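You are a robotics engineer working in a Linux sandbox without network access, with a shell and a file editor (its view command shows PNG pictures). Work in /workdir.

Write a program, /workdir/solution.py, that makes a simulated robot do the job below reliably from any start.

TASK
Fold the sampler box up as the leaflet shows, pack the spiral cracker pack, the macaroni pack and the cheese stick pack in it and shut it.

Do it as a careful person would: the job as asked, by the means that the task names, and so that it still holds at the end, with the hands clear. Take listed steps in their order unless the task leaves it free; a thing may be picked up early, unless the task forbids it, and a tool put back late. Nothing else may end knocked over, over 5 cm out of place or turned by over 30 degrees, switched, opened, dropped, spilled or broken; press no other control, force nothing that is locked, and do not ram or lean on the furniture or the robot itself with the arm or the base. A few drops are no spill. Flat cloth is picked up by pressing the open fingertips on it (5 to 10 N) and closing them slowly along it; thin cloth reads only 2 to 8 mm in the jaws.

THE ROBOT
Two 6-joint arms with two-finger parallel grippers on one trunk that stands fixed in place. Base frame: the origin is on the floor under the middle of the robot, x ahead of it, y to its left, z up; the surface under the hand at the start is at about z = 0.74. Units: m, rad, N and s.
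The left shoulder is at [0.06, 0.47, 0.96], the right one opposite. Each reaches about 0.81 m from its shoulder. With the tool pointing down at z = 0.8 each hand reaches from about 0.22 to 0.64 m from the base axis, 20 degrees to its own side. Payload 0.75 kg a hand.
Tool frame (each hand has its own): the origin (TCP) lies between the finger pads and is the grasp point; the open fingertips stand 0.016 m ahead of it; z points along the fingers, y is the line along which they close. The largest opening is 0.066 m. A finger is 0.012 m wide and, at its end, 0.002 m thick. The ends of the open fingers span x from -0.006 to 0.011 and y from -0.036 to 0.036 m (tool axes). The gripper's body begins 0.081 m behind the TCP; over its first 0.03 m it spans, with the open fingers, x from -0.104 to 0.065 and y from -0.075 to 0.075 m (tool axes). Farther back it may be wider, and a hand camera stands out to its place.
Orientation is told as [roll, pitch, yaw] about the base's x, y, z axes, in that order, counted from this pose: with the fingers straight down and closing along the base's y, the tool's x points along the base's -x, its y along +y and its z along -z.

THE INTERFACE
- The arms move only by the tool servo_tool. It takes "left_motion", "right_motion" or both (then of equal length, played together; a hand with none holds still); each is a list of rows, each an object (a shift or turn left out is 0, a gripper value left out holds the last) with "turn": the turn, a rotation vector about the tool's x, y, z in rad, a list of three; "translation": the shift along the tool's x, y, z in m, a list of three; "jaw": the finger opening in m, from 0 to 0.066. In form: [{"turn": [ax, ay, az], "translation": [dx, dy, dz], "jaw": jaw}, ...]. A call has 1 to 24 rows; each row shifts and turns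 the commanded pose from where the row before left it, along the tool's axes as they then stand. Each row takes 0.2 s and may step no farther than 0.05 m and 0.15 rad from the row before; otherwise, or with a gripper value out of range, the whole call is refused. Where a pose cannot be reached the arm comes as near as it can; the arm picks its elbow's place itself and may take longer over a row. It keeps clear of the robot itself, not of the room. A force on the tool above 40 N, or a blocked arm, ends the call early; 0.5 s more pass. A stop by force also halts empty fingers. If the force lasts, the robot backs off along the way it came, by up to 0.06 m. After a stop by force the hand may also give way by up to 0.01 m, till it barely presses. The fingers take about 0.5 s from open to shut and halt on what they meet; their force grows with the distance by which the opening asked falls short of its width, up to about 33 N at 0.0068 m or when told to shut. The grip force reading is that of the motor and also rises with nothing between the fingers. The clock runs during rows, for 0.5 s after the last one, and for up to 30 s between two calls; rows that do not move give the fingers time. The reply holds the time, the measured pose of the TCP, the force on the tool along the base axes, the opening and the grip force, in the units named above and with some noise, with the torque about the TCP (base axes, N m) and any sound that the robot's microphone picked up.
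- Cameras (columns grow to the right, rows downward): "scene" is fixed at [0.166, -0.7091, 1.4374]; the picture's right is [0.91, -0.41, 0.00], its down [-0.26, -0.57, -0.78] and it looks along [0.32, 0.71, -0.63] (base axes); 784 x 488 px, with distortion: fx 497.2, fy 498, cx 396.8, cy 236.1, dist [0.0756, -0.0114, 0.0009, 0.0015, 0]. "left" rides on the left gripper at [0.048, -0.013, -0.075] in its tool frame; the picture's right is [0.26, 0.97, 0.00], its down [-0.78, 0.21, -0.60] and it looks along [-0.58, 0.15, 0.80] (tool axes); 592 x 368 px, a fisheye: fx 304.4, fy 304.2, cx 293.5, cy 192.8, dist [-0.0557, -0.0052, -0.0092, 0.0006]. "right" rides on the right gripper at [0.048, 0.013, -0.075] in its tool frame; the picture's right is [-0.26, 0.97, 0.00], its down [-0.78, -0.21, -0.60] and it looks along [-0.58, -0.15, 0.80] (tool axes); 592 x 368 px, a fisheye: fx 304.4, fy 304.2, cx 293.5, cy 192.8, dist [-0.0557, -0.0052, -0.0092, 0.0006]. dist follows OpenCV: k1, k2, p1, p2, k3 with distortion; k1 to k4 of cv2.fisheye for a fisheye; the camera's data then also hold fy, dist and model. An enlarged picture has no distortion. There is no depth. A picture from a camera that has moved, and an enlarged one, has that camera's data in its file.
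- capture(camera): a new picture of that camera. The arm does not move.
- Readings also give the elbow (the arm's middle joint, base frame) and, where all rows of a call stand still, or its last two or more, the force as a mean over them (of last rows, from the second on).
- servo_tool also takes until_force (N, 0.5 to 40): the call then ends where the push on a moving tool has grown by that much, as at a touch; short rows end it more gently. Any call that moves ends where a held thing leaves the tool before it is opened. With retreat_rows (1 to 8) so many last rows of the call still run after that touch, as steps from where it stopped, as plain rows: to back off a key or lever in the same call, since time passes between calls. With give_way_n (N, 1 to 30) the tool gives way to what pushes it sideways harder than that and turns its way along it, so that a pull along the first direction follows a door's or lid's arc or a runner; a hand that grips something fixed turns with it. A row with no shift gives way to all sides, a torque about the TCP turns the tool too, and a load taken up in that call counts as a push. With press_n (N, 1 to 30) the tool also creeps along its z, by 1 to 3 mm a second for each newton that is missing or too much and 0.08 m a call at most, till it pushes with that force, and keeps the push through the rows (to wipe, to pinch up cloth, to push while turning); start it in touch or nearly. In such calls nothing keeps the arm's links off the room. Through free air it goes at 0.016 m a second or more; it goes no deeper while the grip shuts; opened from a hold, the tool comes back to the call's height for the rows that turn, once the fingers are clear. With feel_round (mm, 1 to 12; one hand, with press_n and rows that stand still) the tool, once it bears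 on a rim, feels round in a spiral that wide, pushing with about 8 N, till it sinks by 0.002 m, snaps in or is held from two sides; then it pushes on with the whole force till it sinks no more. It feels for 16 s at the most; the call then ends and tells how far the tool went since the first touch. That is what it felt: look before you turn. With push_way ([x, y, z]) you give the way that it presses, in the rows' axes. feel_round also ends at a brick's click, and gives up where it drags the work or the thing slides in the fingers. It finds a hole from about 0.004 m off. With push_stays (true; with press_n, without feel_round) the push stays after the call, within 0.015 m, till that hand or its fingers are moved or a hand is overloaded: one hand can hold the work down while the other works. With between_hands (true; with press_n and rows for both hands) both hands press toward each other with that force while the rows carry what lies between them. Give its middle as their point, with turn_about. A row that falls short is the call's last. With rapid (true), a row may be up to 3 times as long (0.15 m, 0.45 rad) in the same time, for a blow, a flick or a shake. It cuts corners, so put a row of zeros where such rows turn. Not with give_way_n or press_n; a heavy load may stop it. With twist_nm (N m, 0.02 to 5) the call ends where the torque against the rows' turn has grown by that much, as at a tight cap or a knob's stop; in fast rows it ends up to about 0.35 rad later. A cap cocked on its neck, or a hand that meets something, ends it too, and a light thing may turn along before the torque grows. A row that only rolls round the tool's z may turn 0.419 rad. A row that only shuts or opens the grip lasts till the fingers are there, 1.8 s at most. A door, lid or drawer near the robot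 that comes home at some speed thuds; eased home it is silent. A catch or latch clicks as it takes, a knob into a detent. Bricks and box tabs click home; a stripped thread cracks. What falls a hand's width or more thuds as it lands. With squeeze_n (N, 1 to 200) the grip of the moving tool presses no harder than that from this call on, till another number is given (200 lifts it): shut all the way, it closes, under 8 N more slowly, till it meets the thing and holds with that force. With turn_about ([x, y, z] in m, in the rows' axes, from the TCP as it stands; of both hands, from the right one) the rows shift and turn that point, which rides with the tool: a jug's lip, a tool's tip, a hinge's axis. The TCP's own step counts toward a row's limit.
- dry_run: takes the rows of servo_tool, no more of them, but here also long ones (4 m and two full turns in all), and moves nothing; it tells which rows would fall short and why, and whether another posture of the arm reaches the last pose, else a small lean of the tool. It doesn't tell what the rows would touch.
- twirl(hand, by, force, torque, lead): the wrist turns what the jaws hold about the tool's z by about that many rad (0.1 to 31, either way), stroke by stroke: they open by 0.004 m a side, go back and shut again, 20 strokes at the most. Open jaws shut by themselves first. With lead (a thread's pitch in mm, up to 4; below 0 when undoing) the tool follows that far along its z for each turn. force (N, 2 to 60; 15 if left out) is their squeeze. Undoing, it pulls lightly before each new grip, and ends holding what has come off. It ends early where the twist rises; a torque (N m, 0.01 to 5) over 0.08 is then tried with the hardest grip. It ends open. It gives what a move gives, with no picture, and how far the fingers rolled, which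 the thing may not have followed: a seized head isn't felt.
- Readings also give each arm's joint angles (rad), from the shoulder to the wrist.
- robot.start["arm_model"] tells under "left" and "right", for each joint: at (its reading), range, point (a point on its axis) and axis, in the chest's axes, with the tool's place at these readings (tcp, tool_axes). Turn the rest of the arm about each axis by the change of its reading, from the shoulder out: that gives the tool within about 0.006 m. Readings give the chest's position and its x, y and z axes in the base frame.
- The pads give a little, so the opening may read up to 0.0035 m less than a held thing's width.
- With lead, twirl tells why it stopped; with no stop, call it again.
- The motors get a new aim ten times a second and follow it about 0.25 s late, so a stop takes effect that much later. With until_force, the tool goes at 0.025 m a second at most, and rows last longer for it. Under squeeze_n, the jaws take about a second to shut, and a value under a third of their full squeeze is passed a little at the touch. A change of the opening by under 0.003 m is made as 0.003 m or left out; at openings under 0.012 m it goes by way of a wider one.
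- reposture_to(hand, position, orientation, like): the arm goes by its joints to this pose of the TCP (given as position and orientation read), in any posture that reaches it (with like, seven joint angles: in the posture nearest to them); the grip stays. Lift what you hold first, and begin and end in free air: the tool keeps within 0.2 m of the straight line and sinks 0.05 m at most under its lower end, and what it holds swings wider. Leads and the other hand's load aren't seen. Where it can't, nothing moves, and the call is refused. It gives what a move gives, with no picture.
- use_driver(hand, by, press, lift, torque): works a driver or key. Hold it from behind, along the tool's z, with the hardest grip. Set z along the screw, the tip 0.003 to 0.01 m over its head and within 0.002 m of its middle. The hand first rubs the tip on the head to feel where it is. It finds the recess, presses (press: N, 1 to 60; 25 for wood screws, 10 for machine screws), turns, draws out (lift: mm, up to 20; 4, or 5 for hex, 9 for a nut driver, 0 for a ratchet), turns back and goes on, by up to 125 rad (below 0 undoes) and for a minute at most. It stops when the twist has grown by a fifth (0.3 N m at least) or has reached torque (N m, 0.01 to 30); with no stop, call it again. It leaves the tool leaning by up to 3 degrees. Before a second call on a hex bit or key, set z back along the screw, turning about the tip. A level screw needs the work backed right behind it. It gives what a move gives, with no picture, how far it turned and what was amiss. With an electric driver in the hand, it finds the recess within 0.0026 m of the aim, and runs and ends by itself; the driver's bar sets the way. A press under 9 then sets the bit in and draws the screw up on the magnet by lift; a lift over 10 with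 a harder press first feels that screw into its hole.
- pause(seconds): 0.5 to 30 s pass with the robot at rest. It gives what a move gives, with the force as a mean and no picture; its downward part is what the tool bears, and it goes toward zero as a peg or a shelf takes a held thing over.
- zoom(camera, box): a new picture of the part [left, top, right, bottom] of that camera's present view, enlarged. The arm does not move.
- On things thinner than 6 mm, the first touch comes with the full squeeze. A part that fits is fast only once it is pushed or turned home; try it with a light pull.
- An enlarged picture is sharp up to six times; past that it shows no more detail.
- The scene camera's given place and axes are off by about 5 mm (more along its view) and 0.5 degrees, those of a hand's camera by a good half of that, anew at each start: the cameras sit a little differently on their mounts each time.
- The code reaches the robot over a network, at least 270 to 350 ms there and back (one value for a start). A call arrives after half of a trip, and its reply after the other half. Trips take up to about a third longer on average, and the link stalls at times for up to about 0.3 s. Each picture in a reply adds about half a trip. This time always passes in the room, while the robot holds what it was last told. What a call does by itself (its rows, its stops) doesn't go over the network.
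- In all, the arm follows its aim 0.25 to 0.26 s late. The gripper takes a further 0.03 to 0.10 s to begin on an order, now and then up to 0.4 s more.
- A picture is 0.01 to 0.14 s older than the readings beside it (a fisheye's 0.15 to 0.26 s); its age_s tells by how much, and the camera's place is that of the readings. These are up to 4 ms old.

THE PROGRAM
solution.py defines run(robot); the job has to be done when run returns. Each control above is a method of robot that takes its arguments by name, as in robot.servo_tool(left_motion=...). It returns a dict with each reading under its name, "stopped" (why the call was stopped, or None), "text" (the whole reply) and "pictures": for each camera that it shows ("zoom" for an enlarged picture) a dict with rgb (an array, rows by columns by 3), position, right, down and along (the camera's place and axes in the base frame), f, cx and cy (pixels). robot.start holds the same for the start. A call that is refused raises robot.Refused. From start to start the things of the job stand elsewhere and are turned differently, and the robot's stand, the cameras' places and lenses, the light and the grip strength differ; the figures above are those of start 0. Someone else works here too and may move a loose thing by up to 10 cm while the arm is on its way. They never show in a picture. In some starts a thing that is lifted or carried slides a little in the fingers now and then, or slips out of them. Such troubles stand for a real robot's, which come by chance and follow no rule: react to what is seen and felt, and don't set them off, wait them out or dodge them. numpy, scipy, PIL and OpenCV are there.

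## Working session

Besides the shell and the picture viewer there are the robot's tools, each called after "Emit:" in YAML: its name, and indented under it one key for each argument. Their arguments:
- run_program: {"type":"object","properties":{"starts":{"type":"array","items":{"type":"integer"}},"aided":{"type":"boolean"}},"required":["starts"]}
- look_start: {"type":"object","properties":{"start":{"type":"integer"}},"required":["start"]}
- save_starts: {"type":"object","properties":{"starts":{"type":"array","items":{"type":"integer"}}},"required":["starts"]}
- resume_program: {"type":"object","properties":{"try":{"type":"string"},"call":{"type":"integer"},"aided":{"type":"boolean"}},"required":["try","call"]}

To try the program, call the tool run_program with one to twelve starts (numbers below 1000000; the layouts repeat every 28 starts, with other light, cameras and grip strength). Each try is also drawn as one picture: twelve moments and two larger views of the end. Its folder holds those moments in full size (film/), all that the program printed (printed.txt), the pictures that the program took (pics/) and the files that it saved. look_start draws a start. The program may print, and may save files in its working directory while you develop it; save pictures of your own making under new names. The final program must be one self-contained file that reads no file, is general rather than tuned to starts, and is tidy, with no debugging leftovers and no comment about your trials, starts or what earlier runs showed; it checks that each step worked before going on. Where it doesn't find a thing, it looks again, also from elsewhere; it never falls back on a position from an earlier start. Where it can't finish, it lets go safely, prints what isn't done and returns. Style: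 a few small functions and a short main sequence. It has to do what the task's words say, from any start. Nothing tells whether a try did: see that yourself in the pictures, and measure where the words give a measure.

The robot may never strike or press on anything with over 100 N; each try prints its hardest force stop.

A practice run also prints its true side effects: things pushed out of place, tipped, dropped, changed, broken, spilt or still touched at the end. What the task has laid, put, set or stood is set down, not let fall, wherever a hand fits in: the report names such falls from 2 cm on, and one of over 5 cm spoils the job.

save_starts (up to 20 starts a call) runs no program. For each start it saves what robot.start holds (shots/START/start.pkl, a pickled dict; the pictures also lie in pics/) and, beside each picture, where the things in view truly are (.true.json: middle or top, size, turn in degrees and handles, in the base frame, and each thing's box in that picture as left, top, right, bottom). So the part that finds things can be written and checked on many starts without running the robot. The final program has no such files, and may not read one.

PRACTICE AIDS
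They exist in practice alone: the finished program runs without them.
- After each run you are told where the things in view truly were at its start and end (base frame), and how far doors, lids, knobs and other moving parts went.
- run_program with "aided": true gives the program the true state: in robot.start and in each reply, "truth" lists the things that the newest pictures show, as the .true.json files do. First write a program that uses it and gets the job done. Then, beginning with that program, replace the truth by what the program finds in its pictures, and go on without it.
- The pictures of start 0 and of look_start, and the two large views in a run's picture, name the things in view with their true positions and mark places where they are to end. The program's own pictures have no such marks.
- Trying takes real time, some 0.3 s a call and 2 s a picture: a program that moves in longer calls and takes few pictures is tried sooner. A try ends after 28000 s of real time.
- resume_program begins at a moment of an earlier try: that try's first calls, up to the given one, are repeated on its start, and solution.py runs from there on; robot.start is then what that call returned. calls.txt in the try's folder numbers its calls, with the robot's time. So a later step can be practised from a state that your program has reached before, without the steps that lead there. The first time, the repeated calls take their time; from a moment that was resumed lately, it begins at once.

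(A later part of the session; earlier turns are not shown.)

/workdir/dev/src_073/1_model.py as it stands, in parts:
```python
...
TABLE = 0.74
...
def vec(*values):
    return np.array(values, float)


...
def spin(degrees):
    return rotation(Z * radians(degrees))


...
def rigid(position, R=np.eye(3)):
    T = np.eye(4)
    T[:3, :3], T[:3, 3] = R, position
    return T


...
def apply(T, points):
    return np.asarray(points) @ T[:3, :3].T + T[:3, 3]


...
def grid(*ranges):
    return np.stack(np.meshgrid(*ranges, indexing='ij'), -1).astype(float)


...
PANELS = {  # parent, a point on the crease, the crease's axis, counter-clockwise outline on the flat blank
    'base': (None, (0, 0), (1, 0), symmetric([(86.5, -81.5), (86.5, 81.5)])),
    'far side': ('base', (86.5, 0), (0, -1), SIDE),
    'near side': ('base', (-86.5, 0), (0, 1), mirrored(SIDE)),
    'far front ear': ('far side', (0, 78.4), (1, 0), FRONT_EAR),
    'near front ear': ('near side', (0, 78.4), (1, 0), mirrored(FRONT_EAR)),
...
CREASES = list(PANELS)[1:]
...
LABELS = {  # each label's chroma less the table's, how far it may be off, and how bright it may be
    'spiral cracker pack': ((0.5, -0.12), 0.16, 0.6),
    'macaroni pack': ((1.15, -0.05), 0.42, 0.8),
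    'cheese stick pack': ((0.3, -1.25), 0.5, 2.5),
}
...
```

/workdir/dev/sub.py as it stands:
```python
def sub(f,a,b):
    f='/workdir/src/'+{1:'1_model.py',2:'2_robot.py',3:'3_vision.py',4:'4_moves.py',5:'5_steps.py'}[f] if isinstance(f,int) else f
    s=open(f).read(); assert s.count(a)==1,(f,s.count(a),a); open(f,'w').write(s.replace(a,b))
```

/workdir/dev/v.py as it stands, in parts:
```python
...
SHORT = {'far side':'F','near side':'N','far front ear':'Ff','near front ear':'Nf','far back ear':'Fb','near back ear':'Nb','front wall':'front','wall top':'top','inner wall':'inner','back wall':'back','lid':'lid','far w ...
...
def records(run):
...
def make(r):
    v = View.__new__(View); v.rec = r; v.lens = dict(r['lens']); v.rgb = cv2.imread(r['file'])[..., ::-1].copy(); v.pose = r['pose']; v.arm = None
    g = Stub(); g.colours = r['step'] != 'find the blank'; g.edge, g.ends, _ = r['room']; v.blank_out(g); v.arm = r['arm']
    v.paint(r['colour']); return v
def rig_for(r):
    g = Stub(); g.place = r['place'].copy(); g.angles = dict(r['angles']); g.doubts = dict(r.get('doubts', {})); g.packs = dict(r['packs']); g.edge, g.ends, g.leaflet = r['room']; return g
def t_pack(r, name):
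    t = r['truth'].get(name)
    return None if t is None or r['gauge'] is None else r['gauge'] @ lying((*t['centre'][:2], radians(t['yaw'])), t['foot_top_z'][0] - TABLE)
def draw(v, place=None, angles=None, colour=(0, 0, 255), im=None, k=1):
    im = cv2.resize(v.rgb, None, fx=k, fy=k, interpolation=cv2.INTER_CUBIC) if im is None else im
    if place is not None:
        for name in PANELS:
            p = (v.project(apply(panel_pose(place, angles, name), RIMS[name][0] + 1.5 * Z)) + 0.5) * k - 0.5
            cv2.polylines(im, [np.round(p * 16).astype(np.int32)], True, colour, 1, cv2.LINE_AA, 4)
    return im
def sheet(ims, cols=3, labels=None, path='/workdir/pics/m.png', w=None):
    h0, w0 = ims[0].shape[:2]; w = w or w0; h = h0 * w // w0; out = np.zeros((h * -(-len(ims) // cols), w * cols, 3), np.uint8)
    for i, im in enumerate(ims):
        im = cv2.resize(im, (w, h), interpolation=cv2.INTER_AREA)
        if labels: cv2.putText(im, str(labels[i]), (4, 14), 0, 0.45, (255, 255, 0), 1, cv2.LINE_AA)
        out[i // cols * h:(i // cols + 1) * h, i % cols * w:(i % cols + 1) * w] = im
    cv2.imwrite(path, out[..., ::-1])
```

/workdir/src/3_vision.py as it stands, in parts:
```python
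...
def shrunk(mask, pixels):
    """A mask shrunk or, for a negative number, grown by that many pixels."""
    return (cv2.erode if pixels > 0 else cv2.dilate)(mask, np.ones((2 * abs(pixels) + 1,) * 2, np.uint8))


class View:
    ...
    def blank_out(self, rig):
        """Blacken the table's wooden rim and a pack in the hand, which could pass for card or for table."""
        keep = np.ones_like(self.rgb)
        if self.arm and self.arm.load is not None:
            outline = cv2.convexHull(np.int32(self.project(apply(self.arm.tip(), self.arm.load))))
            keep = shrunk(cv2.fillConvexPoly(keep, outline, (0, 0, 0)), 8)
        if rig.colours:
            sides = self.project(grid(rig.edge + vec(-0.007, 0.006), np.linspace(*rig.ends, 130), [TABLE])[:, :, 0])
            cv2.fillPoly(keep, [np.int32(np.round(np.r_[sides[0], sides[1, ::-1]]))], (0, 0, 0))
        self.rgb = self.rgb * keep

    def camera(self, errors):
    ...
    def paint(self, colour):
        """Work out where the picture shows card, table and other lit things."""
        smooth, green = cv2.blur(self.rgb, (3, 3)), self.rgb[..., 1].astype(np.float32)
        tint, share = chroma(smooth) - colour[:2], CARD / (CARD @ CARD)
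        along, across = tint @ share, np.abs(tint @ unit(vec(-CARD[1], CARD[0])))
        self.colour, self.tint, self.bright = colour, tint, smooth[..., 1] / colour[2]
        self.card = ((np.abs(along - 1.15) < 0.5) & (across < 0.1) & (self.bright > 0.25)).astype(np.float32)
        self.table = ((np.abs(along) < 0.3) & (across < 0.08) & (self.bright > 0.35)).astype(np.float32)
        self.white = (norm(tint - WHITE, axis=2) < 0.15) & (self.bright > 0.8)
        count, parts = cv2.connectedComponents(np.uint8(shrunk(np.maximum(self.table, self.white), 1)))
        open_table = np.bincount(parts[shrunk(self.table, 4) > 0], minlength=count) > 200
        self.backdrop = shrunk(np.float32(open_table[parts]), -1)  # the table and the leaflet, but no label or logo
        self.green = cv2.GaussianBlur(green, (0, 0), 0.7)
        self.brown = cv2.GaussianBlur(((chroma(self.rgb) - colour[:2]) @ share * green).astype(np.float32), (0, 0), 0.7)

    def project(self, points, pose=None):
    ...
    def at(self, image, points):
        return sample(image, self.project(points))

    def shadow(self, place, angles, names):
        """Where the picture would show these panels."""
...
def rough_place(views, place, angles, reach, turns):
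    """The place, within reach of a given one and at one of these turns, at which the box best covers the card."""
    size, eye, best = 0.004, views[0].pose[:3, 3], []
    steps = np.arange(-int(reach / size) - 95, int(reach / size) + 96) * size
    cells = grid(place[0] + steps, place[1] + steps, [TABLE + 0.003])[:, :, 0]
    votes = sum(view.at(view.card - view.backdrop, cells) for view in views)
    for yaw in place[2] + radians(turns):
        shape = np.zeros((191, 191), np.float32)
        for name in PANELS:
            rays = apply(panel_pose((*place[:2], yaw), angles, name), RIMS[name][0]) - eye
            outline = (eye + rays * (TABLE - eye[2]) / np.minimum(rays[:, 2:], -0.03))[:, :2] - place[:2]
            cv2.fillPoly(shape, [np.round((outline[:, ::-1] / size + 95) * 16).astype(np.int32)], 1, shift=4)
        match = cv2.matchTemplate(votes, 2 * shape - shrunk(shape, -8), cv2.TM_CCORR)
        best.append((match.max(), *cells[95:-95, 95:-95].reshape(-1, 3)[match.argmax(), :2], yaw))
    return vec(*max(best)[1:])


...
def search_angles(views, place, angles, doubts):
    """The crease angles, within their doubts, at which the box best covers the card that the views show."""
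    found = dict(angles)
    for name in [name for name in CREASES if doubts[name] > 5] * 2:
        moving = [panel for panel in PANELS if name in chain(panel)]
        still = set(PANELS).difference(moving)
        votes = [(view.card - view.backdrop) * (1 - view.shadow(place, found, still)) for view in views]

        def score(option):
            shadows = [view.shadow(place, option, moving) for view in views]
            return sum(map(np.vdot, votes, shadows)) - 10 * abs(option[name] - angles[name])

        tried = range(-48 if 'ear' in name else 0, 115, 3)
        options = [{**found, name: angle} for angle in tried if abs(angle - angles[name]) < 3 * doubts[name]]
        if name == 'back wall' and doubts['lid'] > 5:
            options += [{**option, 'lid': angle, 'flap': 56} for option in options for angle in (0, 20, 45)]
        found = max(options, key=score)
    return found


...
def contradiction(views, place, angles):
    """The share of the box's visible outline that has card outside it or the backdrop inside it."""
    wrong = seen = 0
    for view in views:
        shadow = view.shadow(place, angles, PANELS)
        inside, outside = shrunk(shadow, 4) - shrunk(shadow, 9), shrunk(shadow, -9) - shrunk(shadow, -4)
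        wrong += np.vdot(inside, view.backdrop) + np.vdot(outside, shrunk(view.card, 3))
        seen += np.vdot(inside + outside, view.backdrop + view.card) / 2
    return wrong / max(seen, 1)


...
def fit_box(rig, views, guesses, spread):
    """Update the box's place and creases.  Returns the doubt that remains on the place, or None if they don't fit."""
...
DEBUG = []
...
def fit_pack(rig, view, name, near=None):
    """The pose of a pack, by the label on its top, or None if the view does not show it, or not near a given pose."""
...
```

```bash
cd /workdir && head -c 2500 runs/075_start21/stops.txt; echo; grep -n "STOP" runs/075_start*/moves.txt | cut -c1-220 | grep -v start21; grep -h "  near" runs/075_start*/moves.txt | awk '{$1="";print}' | paste - - | cut -c1-120
```

```text
37 time_s: 96.1
left_position: [0.2894, 0.4216, 1.0117]
left_orientation: [-0.002, 0.024, 0.002]
left_ft_force: [0.5, -0.2, -0.3]
left_wrist_torque: [0.03, -0.04, -0.05]
left_gripper_width: 0.066
left_grasp_force: 0.2
left_joint angles: [0.202, -0.384, 0.0, 2.119, 0.007, 1.431, 0.202]
left_elbow: [0.0041, 0.481, 1.2609]
right_position: [0.1812, -0.4193, 0.865]
right_orientation: [0.042, 0.134, 0.604]
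right_ft_force: [2.1, 3.0, -0.6]
right_wrist_torque: [0.0, -0.09, -0.04]
right_gripper_width: 0.066
right_grasp_force: 0.0
right_joint angles: [0.379, -0.422, 0.0, 2.702, 0.014, 1.004, -0.232]
right_elbow: [-0.0039, -0.495, 1.2579]
right hand out of reach, approached as far as the arm can: row 14 (row 14: the arm would meet the robot's body; short by 0.009 m and 0.087 rad)
right joints allow a turn about the tool's z of: [0.524, 0.0]
chest position: [-0.0, 0.0, 0.9598]
chest axes: [[1.0, 0.0, 0.0], [0.0, 1.0, 0.0], [0.0, 0.0, 1.0]] {'right_motion': [{'translation': [0.021930985718425666, 0.004386191596685962, -0.017337839890549156], 'turn': [0.014445491799275836, 0.021652232507980585, 0.023317289310537632], 'jaw': 0.066}, {'translation': [0.022360323858192754, 0.00398336258418075, -0.015005698054752936], 'turn': [0.020249084416659756, 0.014776366712698918, 0.020283999024470156], 'jaw': 0.066}, {'translation': [0.022718622977774827, 0.0070051981843024524, 0.00583484911236265], 'turn': [-0.0591614859654237, 0.05201680210901776, 0.08704840688833584], 'jaw': 0.066}, {'translation': [0.01977330588931997, 0.007307275311224437, 0.005012385932285035], 'turn': [-0.05743578192053617, 0.04502008485101021, 0.08820811806506579], 'jaw': 0.066}, {'translation': [0.018729321531931298, 0.006999906811169243, 0.004890541279387706], 'turn': [-0.05831071806829128, 0.04211278676333662, 0.08865009823623193], 'jaw': 0.066}, {'translation': [0.017659053120641144, 0.00674995297535097, 0.004738261054752391], 'turn': [-0.059284889377609916, 0.039063691950915656, 0.08896478157608048], 'jaw': 0.066}, {'translation': [0.01656736807346537, 0.00655661876464364, 0.0045577351811967315], 'turn': [-0.06035372822207416, 0.03588323186306825, 0.08913860365625935], 'jaw': 0.066}, {'translation': [0.01545902819442535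, 0.006418737769401495, 0.004351312731584622], 'turn': [-0.0615117330580723, 0.03258248398082508, 0.08915869642874502], 'jaw': 0.066}, {'translation': [0.01433867536136868, 0.006334788371202049, 0.004121473180309754], 'turn': [-0.06275253483522149, 0.029173134732820058, 0.08901299542902133
runs/075_start13/moves.txt:244:  STOP 273 roll_inner_wall:1478<lock_front stopped in row 4 (left hand): the held thing left the tool; the commanded pose is now the measured one
runs/075_start15/moves.txt:285:  STOP 318 roll_inner_wall:1478<lock_front stopped in row 4 (left hand): the held thing left the tool; the commanded pose is now the measured one
runs/075_start16/moves.txt:282:  STOP 300 roll_inner_wall:1478<lock_front stopped in row 4 (left hand): the held thing left the tool; the commanded pose is now the measured one
runs/075_start16/moves.txt:410:  STOP 427 drag:1077<bring_box stopped in row 4 (right hand): the force on the tool passed its limit at 40 N (the readings are from after the stop); the commanded pose is now the me
runs/075_start22/moves.txt:277:  STOP 303 roll_inner_wall:1478<lock_front stopped in row 4 (left hand): the held thing left the tool; the commanded pose is now the measured one
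runs/075_start22/moves.txt:401:  STOP 426 drag:1077<bring_box stopped in row 4 (right hand): the force on the tool passed its limit at 40 N (the readings are from after the stop); the commanded pose is now the me
runs/075_start23/moves.txt:295:  STOP 325 roll_inner_wall:1478<lock_front stopped in row 4 (left hand): the held thing left the tool; the commanded pose is now the measured one
runs/075_start23/moves.txt:371:  STOP 399 press_tabs_home:1447<roll_inner_wall stopped in row 2 (right hand): the force on the tool passed its limit at 40 N (the readings are from after the stop); the commanded pose is n
 440 spiral 0.11 [24.7 51.2 -9. ]	 457 spiral 0.70 [0.9 0.5 0. ]
 460 spiral 0.56 [0.9 0.5 0. ]	 478 spiral 0.73 [ 1.4 -0.4 0. ]
 481 spiral 0.71 [-0.4 -1.4 0. ]	 504 macaro 0.85 [-0.9 0.3 -1.5]
 507 macaro 0.83 [-1. 0.3 1.5]	 532 cheese 0.89 [0.5 0.9 0. ]
 535 cheese 0.85 [0. 0. 1.5]	 63 spiral 0.74 [-1. 0. -1.5]
 66 spiral 0.71 [-1. 0.1 -3. ]	 153 cheese 0.88 [ 1.1 1.7 -1.5]
 156 cheese 0.64 [0. 0. 0.]	 492 spiral 0.73 [-0.9 1.1 0. ]
 495 spiral 0.73 [-4.1 -0.6 0. ]	 516 macaro 0.85 [-0.3 0.9 -1.5]
 519 macaro 0.82 [0. 0. 0.]	 541 cheese 0.91 [-0.5 -0.9 3. ]
 544 cheese 0.64 [-0.3 1.4 0. ]	 77 macaro 0.86 [-0.3 1. -1.5]
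 80 macaro 0.83 [-0.3 0.9 0. ]	 487 spiral 0.75 [0. 0. 0.]
 490 spiral 0.72 [-0.6 -0.8 0. ]	 511 macaro 0.86 [0. 0. 0.]
 514 macaro 0.82 [ 0.5 -1.9 0. ]	 538 cheese 0.74 [-0.9 0.4 -1.5]
 541 cheese 0.59 [0. 0. 0.]	 56 macaro 0.85 [ 0. 0. -1.5]
 59 macaro 0.83 [-1.3 0.5 0. ]	 76 spiral 0.74 [0. 0. 0.]
 79 spiral 0.72 [ 0.3 -1.4 1.5]	 488 spiral 0.75 [0. 0. 0.]
 491 spiral 0.70 [-1.9 -1.2 1.5]	 514 macaro 0.85 [0. 0. 0.]
 517 macaro 0.83 [ 0.4 -0.9 1.5]	 542 cheese 0.89 [-0.3 -1.4 1.5]
 545 cheese 0.89 [-1.7 -1. -1.5]	 59 cheese 0.92 [0. 0. 1.5]
 62 cheese 0.87 [0. 0. 0.]	 452 spiral 0.74 [ 0.4 -1.4 0. ]
 455 spiral 0.71 [ 0.9 -0.5 0. ]	 477 macaro 0.85 [-1. -0.2 -3. ]
 480 macaro 0.82 [-2.9 -0.8 -1.5]	 503 cheese 0.90 [0. 0. 0.]
 506 cheese 0.84 [1.3 0.5 0. ]	 470 spiral 0.74 [-1. 0.3 3. ]
 473 spiral 0.72 [-0.9 0.3 0. ]	 497 macaro 0.84 [1. 0.2 1.5]
 500 macaro 0.80 [0. 0. 0.]	 524 cheese 0.91 [0. 0. 1.5]
 527 cheese 0.74 [-1. -1. 0.]	 456 spiral 0.71 [0. 0. 0.]
 459 spiral 0.51 [-0.8 3. -1.5]	 477 macaro 0.85 [-0.3 1. 1.5]
 480 macaro 0.83 [-0.2 1. 0. ]	 504 cheese 0.90 [0.3 1. 0. ]
 507 cheese 0.81 [ 1. -0.3 0. ]	 71 cheese 0.88 [0. 0. 1.5]
 74 cheese 0.72 [0. 0. 0.]	 489 spiral 0.73 [ 0. 0. -1.5]
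 492 spiral 0.72 [0. 0. 1.5]	 514 macaro 0.86 [-0.1 -1. 1.5]
 517 macaro 0.83 [ 1. -0.1 0. ]	 541 cheese 0.89 [0. 0. 1.5]
 544 cheese 0.69 [-2. 0.1 -1.5]	 87 cheese 0.91 [-0.9 0.3 1.5]
 90 cheese 0.89 [0. 0. 1.5]	 582 spiral 0.74 [ 0. 0. -1.5]
 585 spiral 0.74 [-1. -0. -1.5]	 600 spiral 0.75 [-1.1 0.9 1.5]
 603 spiral 0.72 [ 2.9 2.1 -0. ]	 627 macaro 0.84 [1.2 0.8 0. ]
 630 macaro 0.79 [1.2 0.8 0. ]	 656 cheese 0.88 [-1. 0.3 1.5]
 659 cheese 0.84 [-1.9 0.7 -1.5]	 443 spiral 0.71 [-0.3 1. -3. ]
 446 spiral 0.64 [-1.4 3.8 0. ]	 470 macaro 0.83 [-1. 0. 0.]
 473 macaro 0.76 [ 1. -0. -1.5]	 498 cheese 0.90 [-0.1 -1. 1.5]
 501 cheese 0.85 [-1. 0.1 0. ]	 429 spiral 0.72 [0.9 0.3 0. ]
 432 spiral 0.49 [0.9 0.3 0. ]	 455 macaro 0.85 [-1. -0.1 1.5]
 458 macaro 0.74 [-2.2 1.8 0. ]	 482 cheese 0.88 [-0.3 -1. 0. ]
 485 cheese 0.87 [ 1. -0.3 1.5]	
```

```bash
cd /workdir && cat dev/t20.py; cat dev/m.sh; python3 dev/t20.py 2 075_start16:602 075_start16:606 075_start16:613
```

```text
import sys; sys.path.insert(0,'/workdir/dev')
from v import *
ims=[];lab=[]
for a in sys.argv[2:]:
    run,n=a.split(':'); R=records(run); r=min(R,key=lambda r:abs(r['n']-int(n))); v=make(r)
    im=draw(v,r['t_place'] if r['t_place'] is not None else r['place'],r['t_angles']); ims.append(im); lab.append(f"{run} {r['n']} {r['who'][:30]}")
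    m=np.dstack([v.card,v.table,v.table*0])*255; ims.append((0.3*v.rgb+0.7*m).astype(np.uint8)); lab.append('')
sheet(ims,int(sys.argv[1]),lab,w=480)
#!/bin/bash
# dev/m.sh run first last [keep-angles regex]: moves between two calls
awk -v a=$2 -v b=$3 '{n=($1=="fit"||$1=="TROUBLE"||$1=="pack"||$1=="MOVED")?$2:$1} n+0>=a && n+0<=b && $1!="MOVED" && $1!="in"' /workdir/runs/$1/moves.txt | python3 -c "
import sys,re
keep=re.compile('^(${4:-front|top|inner})$')
for l in sys.stdin:
    l=re.sub(r' ([A-Za-z]+)=[0-9/?-]+',lambda m:m[0] if keep.match(m[1]) else '',l.rstrip()); l=re.sub(r':\d+<[\w<>]+','',l); l=re.sub(r' +',' ',l).replace('[ ','[').replace(' | ',' ').replace('stops so far','')
    print(l[:150])"
```

View /workdir/pics/m.png

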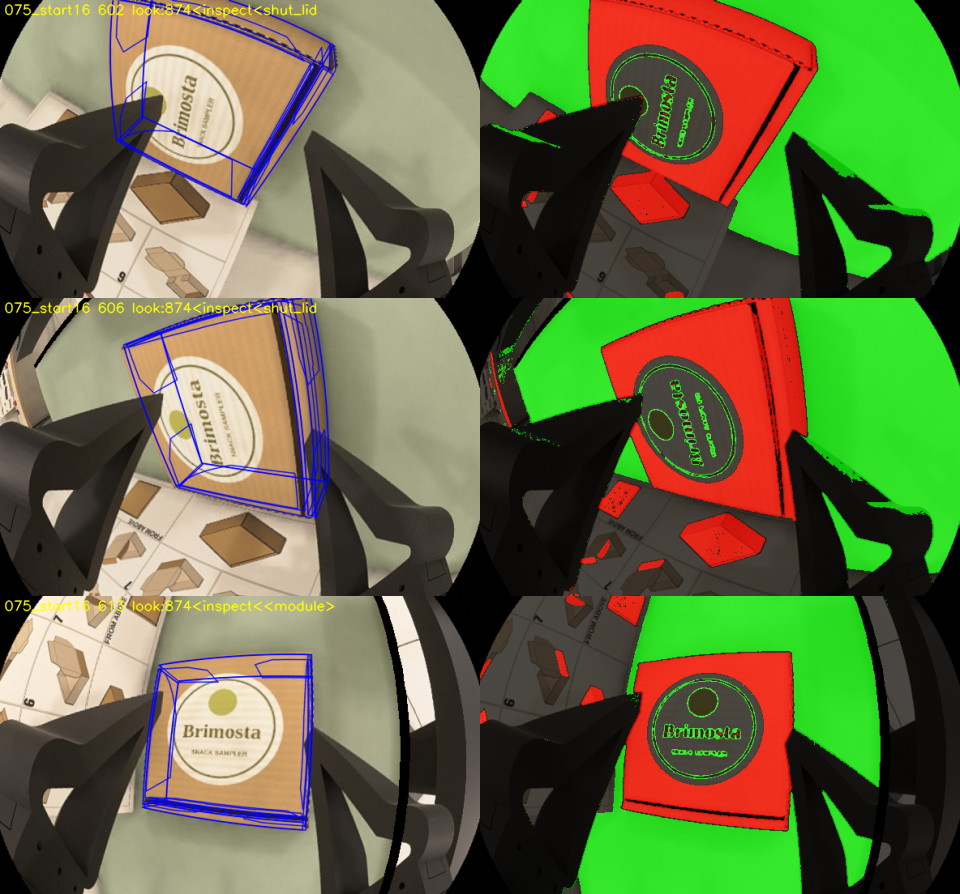

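```bash
cd /workdir && cat > dev/t29.py <<'E'
import sys; sys.path.insert(0,'/workdir/dev')
from v import *
ims=[];lab=[]
for a in sys.argv[1:]:
    run,n=a.split(':'); R=records(run); r=min(R,key=lambda r:abs(r['n']-int(n))); v=make(r); g=rig_for(r)
    p=rough_place([v],g.place,g.angles,0.13,np.arange(-30,31,5)); p2=rough_place([v],p,g.angles,0.04,np.arange(-6,7,2))
    f=lambda p:np.round((p-r['t_place'])*(1000,1000,57),1)
    d=fit_box(g,[v],[g.place,p2],0.01)
    print(a,'rough',f(p),f(p2),d)
    for x in DEBUG: print('  ',x[0],round(float(x[1]),2),f(x[2]),{SHORT[k]:round(x[3][k]) for k in CREASES if r['doubts'][k]>1})
    x=DEBUG[-1]; sh=v.shadow(x[2],x[3],PANELS); inside, outside = shrunk(sh, 4) - shrunk(sh, 9), shrunk(sh, -9) - shrunk(sh, -4)
    im=draw(v,x[2],x[3]); im[(inside*v.backdrop)>0]=(0,255,0); im[(outside*shrunk(v.card,3))>0]=(255,0,0); ims.append(im); lab.append(a)
sheet(ims,2,lab)
E
python3 dev/t29.py 075_start16:602 075_start16:604 075_start16:606 075_start16:611
```

```text
075_start16:602 rough [ -3.2 -10.1  -0.2] [-3.2  1.9 -0.2] None
   50 0.41 [ 0.4 18.4  0.4] {'back': 47, 'lid': 98, 'flap': 101}
   107 0.21 [-0.7  1.   0.2] {'back': 57, 'lid': 92, 'flap': 88}
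075_start16:604 rough [ -3.2 -10.1  -0.2] [-3.2  1.9 -0.2] None
   102 0.32 [ 0.  15.8  0.2] {'back': 53, 'lid': 94, 'flap': 101}
   159 0.17 [ 0.2 -0.5  0.3] {'back': 60, 'lid': 90, 'flap': 88}
075_start16:606 rough [  0.8 -10.1  -0.2] [ 0.8 -2.1  1.8] 0.0005022471293006353
   44 0.39 [ 0.8 27.3  0. ] {'back': 54, 'lid': 89, 'flap': 83}
   135 0.11 [ 1.1 -2.  -0.4] {'back': 86, 'lid': 66, 'flap': 85}
075_start16:611 rough [ 5.1 -6.  -5.4] [ 5.1 -6.  -5.4] None
   84 0.52 [-0.6 -0.6  0.2] {'back': 86, 'lid': 67, 'flap': 85}
   84 0.52 [-0.6 -0.6  0.2] {'back': 86, 'lid': 66, 'flap': 85}
```

View /workdir/pics/m.png

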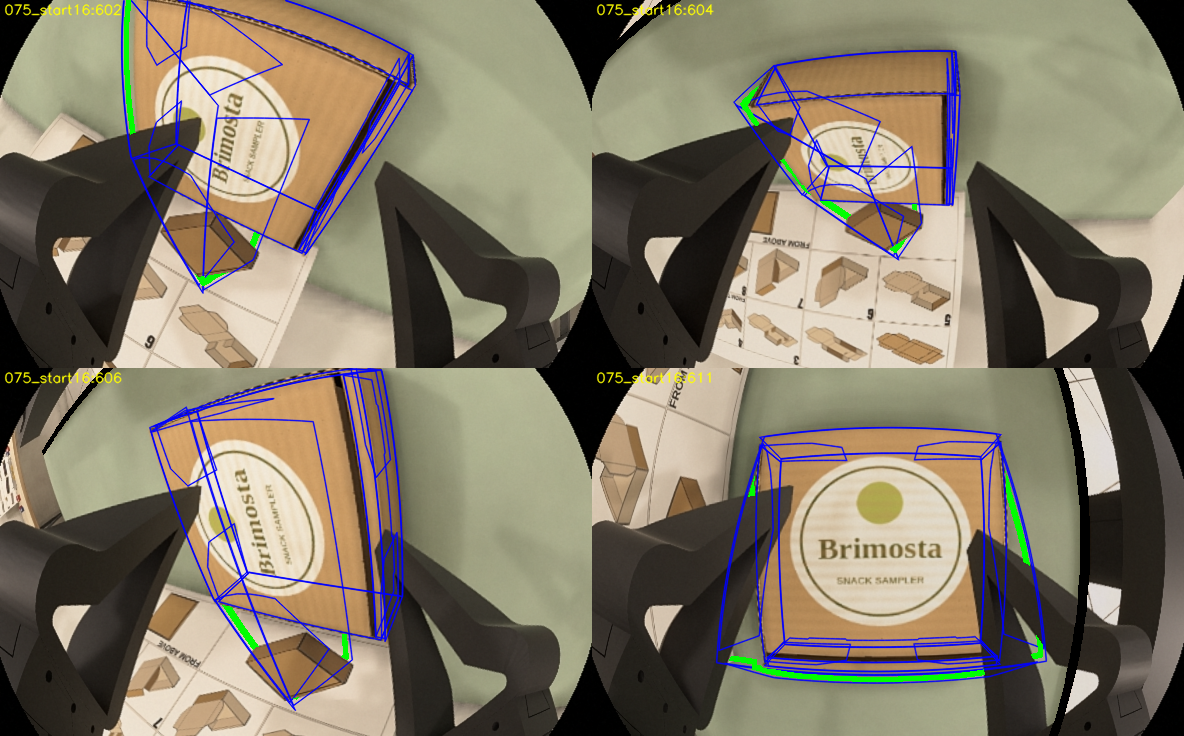

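```bash
cd /workdir && python3 - <<'E'
import sys; sys.path.insert(0,'dev')
from sub import sub
sub(3,'''        """Blacken the table's wooden rim and a pack in the hand, which could pass for card or for table."""
        keep = np.ones_like(self.rgb)
''','''        """Mask what could pass for card or for table: a pack in the hand, the table's rim, the leaflet's drawings."""
        keep, self.trust = np.ones_like(self.rgb), np.ones(self.rgb.shape[:2], np.float32)
''')
sub(3,'''            sides = self.project(grid(rig.edge + vec(-0.007, 0.006), np.linspace(*rig.ends, 130), [TABLE])[:, :, 0])
            cv2.fillPoly(keep, [np.int32(np.round(np.r_[sides[0], sides[1, ::-1]]))], (0, 0, 0))
        self.rgb = self.rgb * keep
''','''            cv2.fillPoly(keep, [self.strip(rig.edge - 0.007, rig.edge + 0.006, rig.ends)], (0, 0, 0))
            cv2.fillPoly(self.trust, [self.strip(rig.leaflet[0], rig.leaflet[0] + 2, rig.ends)], 0.15)
        self.rgb = self.rgb * keep

    def strip(self, near, far, ends):
        """The outline in the picture of the table's plane between two values of x."""
        corners = vec((near, ends[0], TABLE), (near, ends[1], TABLE), (far, ends[1], TABLE), (far, ends[0], TABLE))
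        outline = np.linspace(corners, np.roll(corners, -1, 0), 130, axis=1).reshape(-1, 3)
        return np.int32(np.round(self.project(outline)))
''')
sub(3,'''        self.green = cv2.GaussianBlur(green''','''        self.votes = self.card * self.trust - self.backdrop
        self.green = cv2.GaussianBlur(green''')
sub(3,"view.at(view.card - view.backdrop, cells)","view.at(view.votes, cells)")
sub(3,"[(view.card - view.backdrop) * (1 - view.shadow","[view.votes * (1 - view.shadow")
sub(3,"np.vdot(outside, shrunk(view.card, 3))","np.vdot(outside, shrunk(view.card * view.trust, 3))")
sub('dev/v.py',"g.edge, g.ends, _ = r['room']","g.edge, g.ends, g.leaflet = r['room']")
E
sed -i 's/shrunk(v.card,3))>0\]=(255,0,0);/shrunk(v.card,3))>0]=(255,0,0); im[v.trust<1]\/\/=2;/' dev/t29.py
python3 dev/t29.py 075_start16:602 075_start16:604 075_start16:606 075_start16:594; cat dev/t19.py
```

```text
075_start16:602 rough [ -3.2 -10.1  -0.2] [0.8 5.9 1.8] 0.0005533959366410486
   54 0.53 [ 0.4 36.4  0.6] {'back': 89, 'lid': 91, 'flap': 87}
   180 0.01 [-0.4  1.1  0.2] {'back': 85, 'lid': 95, 'flap': 87}
075_start16:604 rough [ -3.2 -10.1  -0.2] [-3.2  1.9 -0.2] 0.0004229097815356337
   85 0.46 [ 0.1 24.7  0.6] {'back': 87, 'lid': 92, 'flap': 87}
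   227 0.01 [ 0.2 -0.8  0.2] {'back': 85, 'lid': 95, 'flap': 87}
075_start16:606 rough [  4.8 -10.1  -0.2] [ 0.8 -2.1  1.8] 0.0005876757790161376
   67 0.5 [ 0.7 37.7  0.3] {'back': 85, 'lid': 93, 'flap': 87}
   164 0.0 [ 1.1 -1.9  0.4] {'back': 85, 'lid': 94, 'flap': 87}
075_start16:594 rough [ -3.2 -10.1  -0.2] [0.8 5.9 1.8] 0.0005533959366410486
   54 0.53 [ 0.4 36.4  0.6] {'back': 89, 'lid': 91, 'flap': 87}
   180 0.01 [-0.4  1.1  0.2] {'back': 85, 'lid': 95, 'flap': 87}
import sys,time; sys.path.insert(0,'/workdir/dev')
import v; from v import *
for run in sys.argv[1:]:
    for r in records(run):
        if r['gauge'] is None or not('pick_up' in r['who'] or 'find_pack' in r['who'] or 'carry' in r['who'] or r['i']%3==0): continue
        view=make(r); g=rig_for(r); g.ends=(g.ends[1]-1.3,g.ends[1]); o=[]; t=time.time()
        for name in LABELS:
            fit_pack(g,view,name); s,T=v.DEBUG; S=t_pack(r,name)
            e=None if S is None else gap(inv(S)@T,np.eye(4))
            if e is not None and norm(e[:2])<0.03: o.append(f"{name[:3]} {s:.2f} [{e[0]*1000:.0f} {e[1]*1000:.0f} {np.degrees(e[5]):.0f}]")
            elif s>0.2: o.append(f"{name[:3]} {s:.2f} FALSE{'' if S is not None else '?'}")
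            elif S is not None and norm(S[:3,3]-view.pose[:3,3])<0.33: o.append(f'{name[:3]} missed')
        if o: print(run[-1],r['i'],r['who'].split('<')[1][:8],' | '.join(o))
print(time.time()-t)
```

View /workdir/pics/m.png

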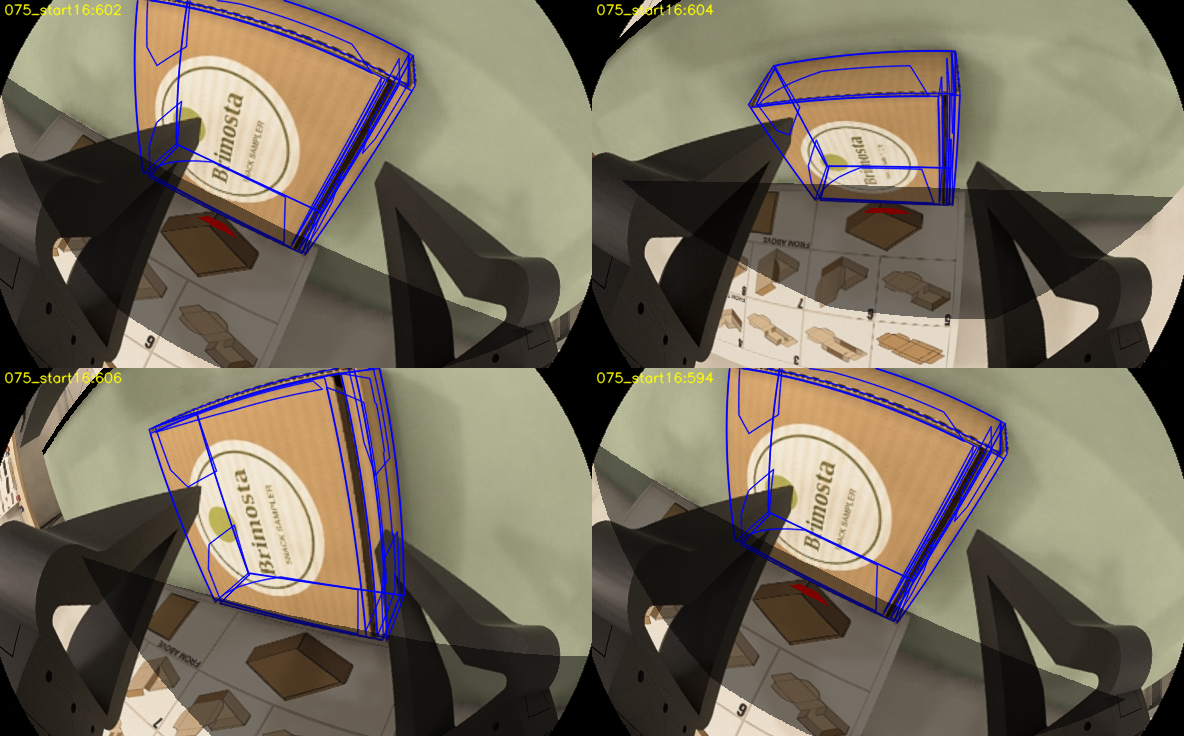

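```bash
cd /workdir && python3 - <<'E'
import sys; sys.path.insert(0,'dev')
from sub import sub
sub(3,'''            cv2.fillPoly(self.trust, [self.strip(rig.leaflet[0], rig.leaflet[0] + 2, rig.ends)], 0.15)
''','''            self.trust = cv2.fillPoly(0.15 * self.trust, [self.strip(rig.edge - 0.1, rig.leaflet[0], rig.ends)], 1)
''')
E
python3 dev/t29.py 075_start16:602 075_start16:604 | grep rough; (python3 dev/t23.py far 075_start13 075_start16 075_start23 075_start26 075_start15| tail -8) & (python3 dev/t23.py local 075_start14 075_start17 075_start18 075_start19 075_start22 075_start37 | grep -v "'Nb': (8., 9.)}$" | tail -18); wait
cat > dev/t30.py <<'E'
import sys; sys.path.insert(0,'/workdir/dev')
import v as vv; from v import *
ims=[];lab=[]
for a in sys.argv[1:]:
    run,n,name=a.split(':'); R=records(run); r=min(R,key=lambda r:abs(r['n']-int(n))); v=make(r); g=rig_for(r); name=[k for k in LABELS if k.startswith(name)][0]
    fit_pack(g,v,name); s,T=vv.DEBUG; c=v.project(apply(T,0.028*Z)); S=t_pack(r,name)
    colour, slack, brightest = LABELS[name]
    band = (norm(v.tint - colour, axis=2) < slack) & (0.12 < v.bright) & (v.bright < brightest)
    for im in (v.rgb.copy(), np.uint8(np.dstack([band,v.white,v.white])*200+v.rgb*0.2)):
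        im=cv2.resize(im,None,fx=3,fy=3,interpolation=cv2.INTER_CUBIC)
        for P,col in ((T,(255,0,0)),(S,(0,0,255))):
            if P is not None: cv2.polylines(im,[np.int32(3*v.project(apply(P,vec((-19,-52,28),(19,-52,28),(19,52,28),(-19,52,28))/1000))+1)],True,col,1)
        im=cv2.getRectSubPix(im,(400,400),tuple(3*c)); ims.append(im); lab.append(f'{a} {s:.2f}')
sheet(ims,4,lab,w=300)
E
python3 dev/t30.py 075_start15:49:sp 075_start18:56:sp 075_start23:55:sp 075_start23:596:ma
```

```text
075_start16:602 rough [ -3.2 -10.1  -0.2] [0.8 5.9 1.8] 0.0005533959366410486
075_start16:604 rough [ -3.2 -10.1  -0.2] [-3.2  1.9 -0.2] 0.0004229097815356337
start16 118 look:874<inspect<<module> FAIL m8 w0.60 [  4.9   9.7 -29.7] {'lid': (66, 92)}
start16 120 look:874<inspect<locate FAIL m82 w0.49 [ 0.3 -0.9  0.4] {'lid': (67, 92)}
start16 121 look:874<inspect<locate 0.7 m223 w0.06 [-1.1  0.7  0.3] {'lid': (66, 92)}
start26 57 look:874<inspect<locate 1.3 m93 w0.00 [-0.2  4.3 -0.3] {}
start26 58 look:874<inspect<<module> 0.5 m139 w0.00 [ 0.2 -0.6 -0.1] {'top': (37, 14), 'inner': (57, 77)}
start26 62 look:874<inspect<check 0.7 m105 w0.00 [-0.6  5.  -0.3] {}
start15 86 look:874<inspect<drag FAIL m0 w0.96 [-59.7 -35.3  -0.2] {}
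n 123 accepted 119.0 good 118 wrong pct of good [0.   0.   0.05 0.49] time 0.45146463169315
start18 60 locate:899<break_in<stand_up 0.8 m44 w0.00 [0.7 0.1 0.1] {'Nf': (93, 85)}
start19 88 locate:899<carry<put_in 0.9 m26 w0.09 [ 0.8  1.7 -0.1] {}
start22 67 locate:899<press_tabs_home<r 2.5 m28 w0.00 [ 0.2 -0.5  0.6] {'top': (60, 36), 'inner': (119, 130)}
start22 78 locate:899<stand_up<fold_win 0.7 m71 w0.00 [ 1.3 -1.5  0.1] {'Fb': (93, 100)}
start22 79 locate:899<break_in<stand_up 1.3 m45 w0.00 [ 1.8 -1.5 -0. ] {'Fb': (93, 101)}
start22 80 locate:899<break_in<stand_up 1.3 m39 w0.00 [ 2.4 -1.3  0.3] {'Fb': (93, 101)}
start22 81 look:874<inspect<check 0.4 m97 w0.00 [ 2.4 -0.7  0.5] {'Fb': (93, 101)}
start37 27 locate:899<hold<fold_side FAIL m18 w0.00 [ 1.   0.8 -0. ] {}
n 403 accepted 402.0 good 403 wrong pct of good [0.   0.   0.   0.09] time 0.2623660422436357
```

View /workdir/pics/m.png

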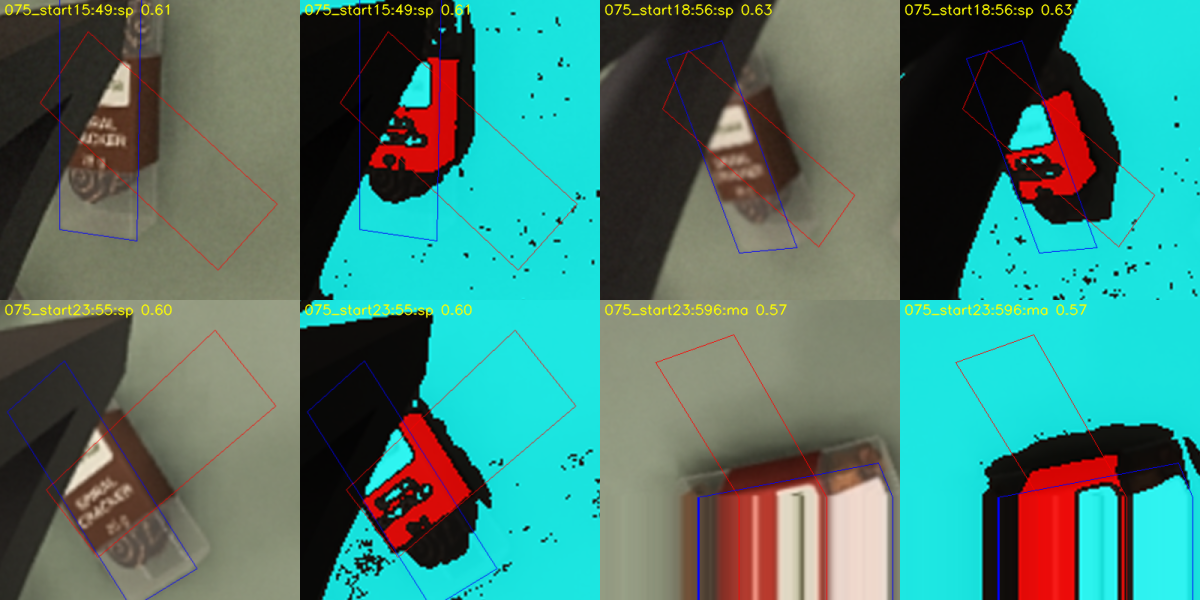

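```bash
cd /workdir && cat > dev/t31.py <<'E'
import sys,time; sys.path.insert(0,'/workdir/dev')
import v as vv; from v import *
rows=[]
for run in sys.argv[1:]:
    for r in records(run):
        if r['gauge'] is None or not('pick_up' in r['who'] or 'find_pack' in r['who']): continue
        view=make(r); g=rig_for(r)
        for name in LABELS:
            S=t_pack(r,name)
            if S is None: continue
            T=fit_pack(g,view,name,S); s1=vv.DEBUG[0]
            if T is None: T=fit_pack(g,view,name,S@rigid(np.zeros(3),spin(180)))
            if T is None or vv.DEBUG[0]<0.65: continue
            P=apply(T,grid(np.linspace(-13,13,9),np.linspace(7,18,5),[28]).reshape(-1,3)/1000)
            rows.append([np.median(view.at(np.float32(view.bright),P)),*[np.median(view.at(np.float32(view.tint[...,k]),P)) for k in (0,1)],view.at(view.backdrop,P).mean(),view.at(view.table,P).mean()])
a=np.array(rows); print(len(a)); print(np.percentile(a,[0,2,10,50,90,98,100],axis=0))
E
python3 dev/t31.py 075_start13 075_start15 075_start16 075_start18 075_start23 075_start26 074_start33 074_start34 074_start36
```

```text
217
[[0.92 0.04 0.01 0.   0.  ]
 [1.   0.04 0.06 0.   0.08]
 [1.19 0.05 0.06 0.   0.15]
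 [1.42 0.09 0.07 0.   0.21]
 [1.57 0.1  0.1  0.   0.28]
 [1.66 0.1  0.14 1.   0.33]
 [1.73 0.13 0.15 1.   0.39]]
```

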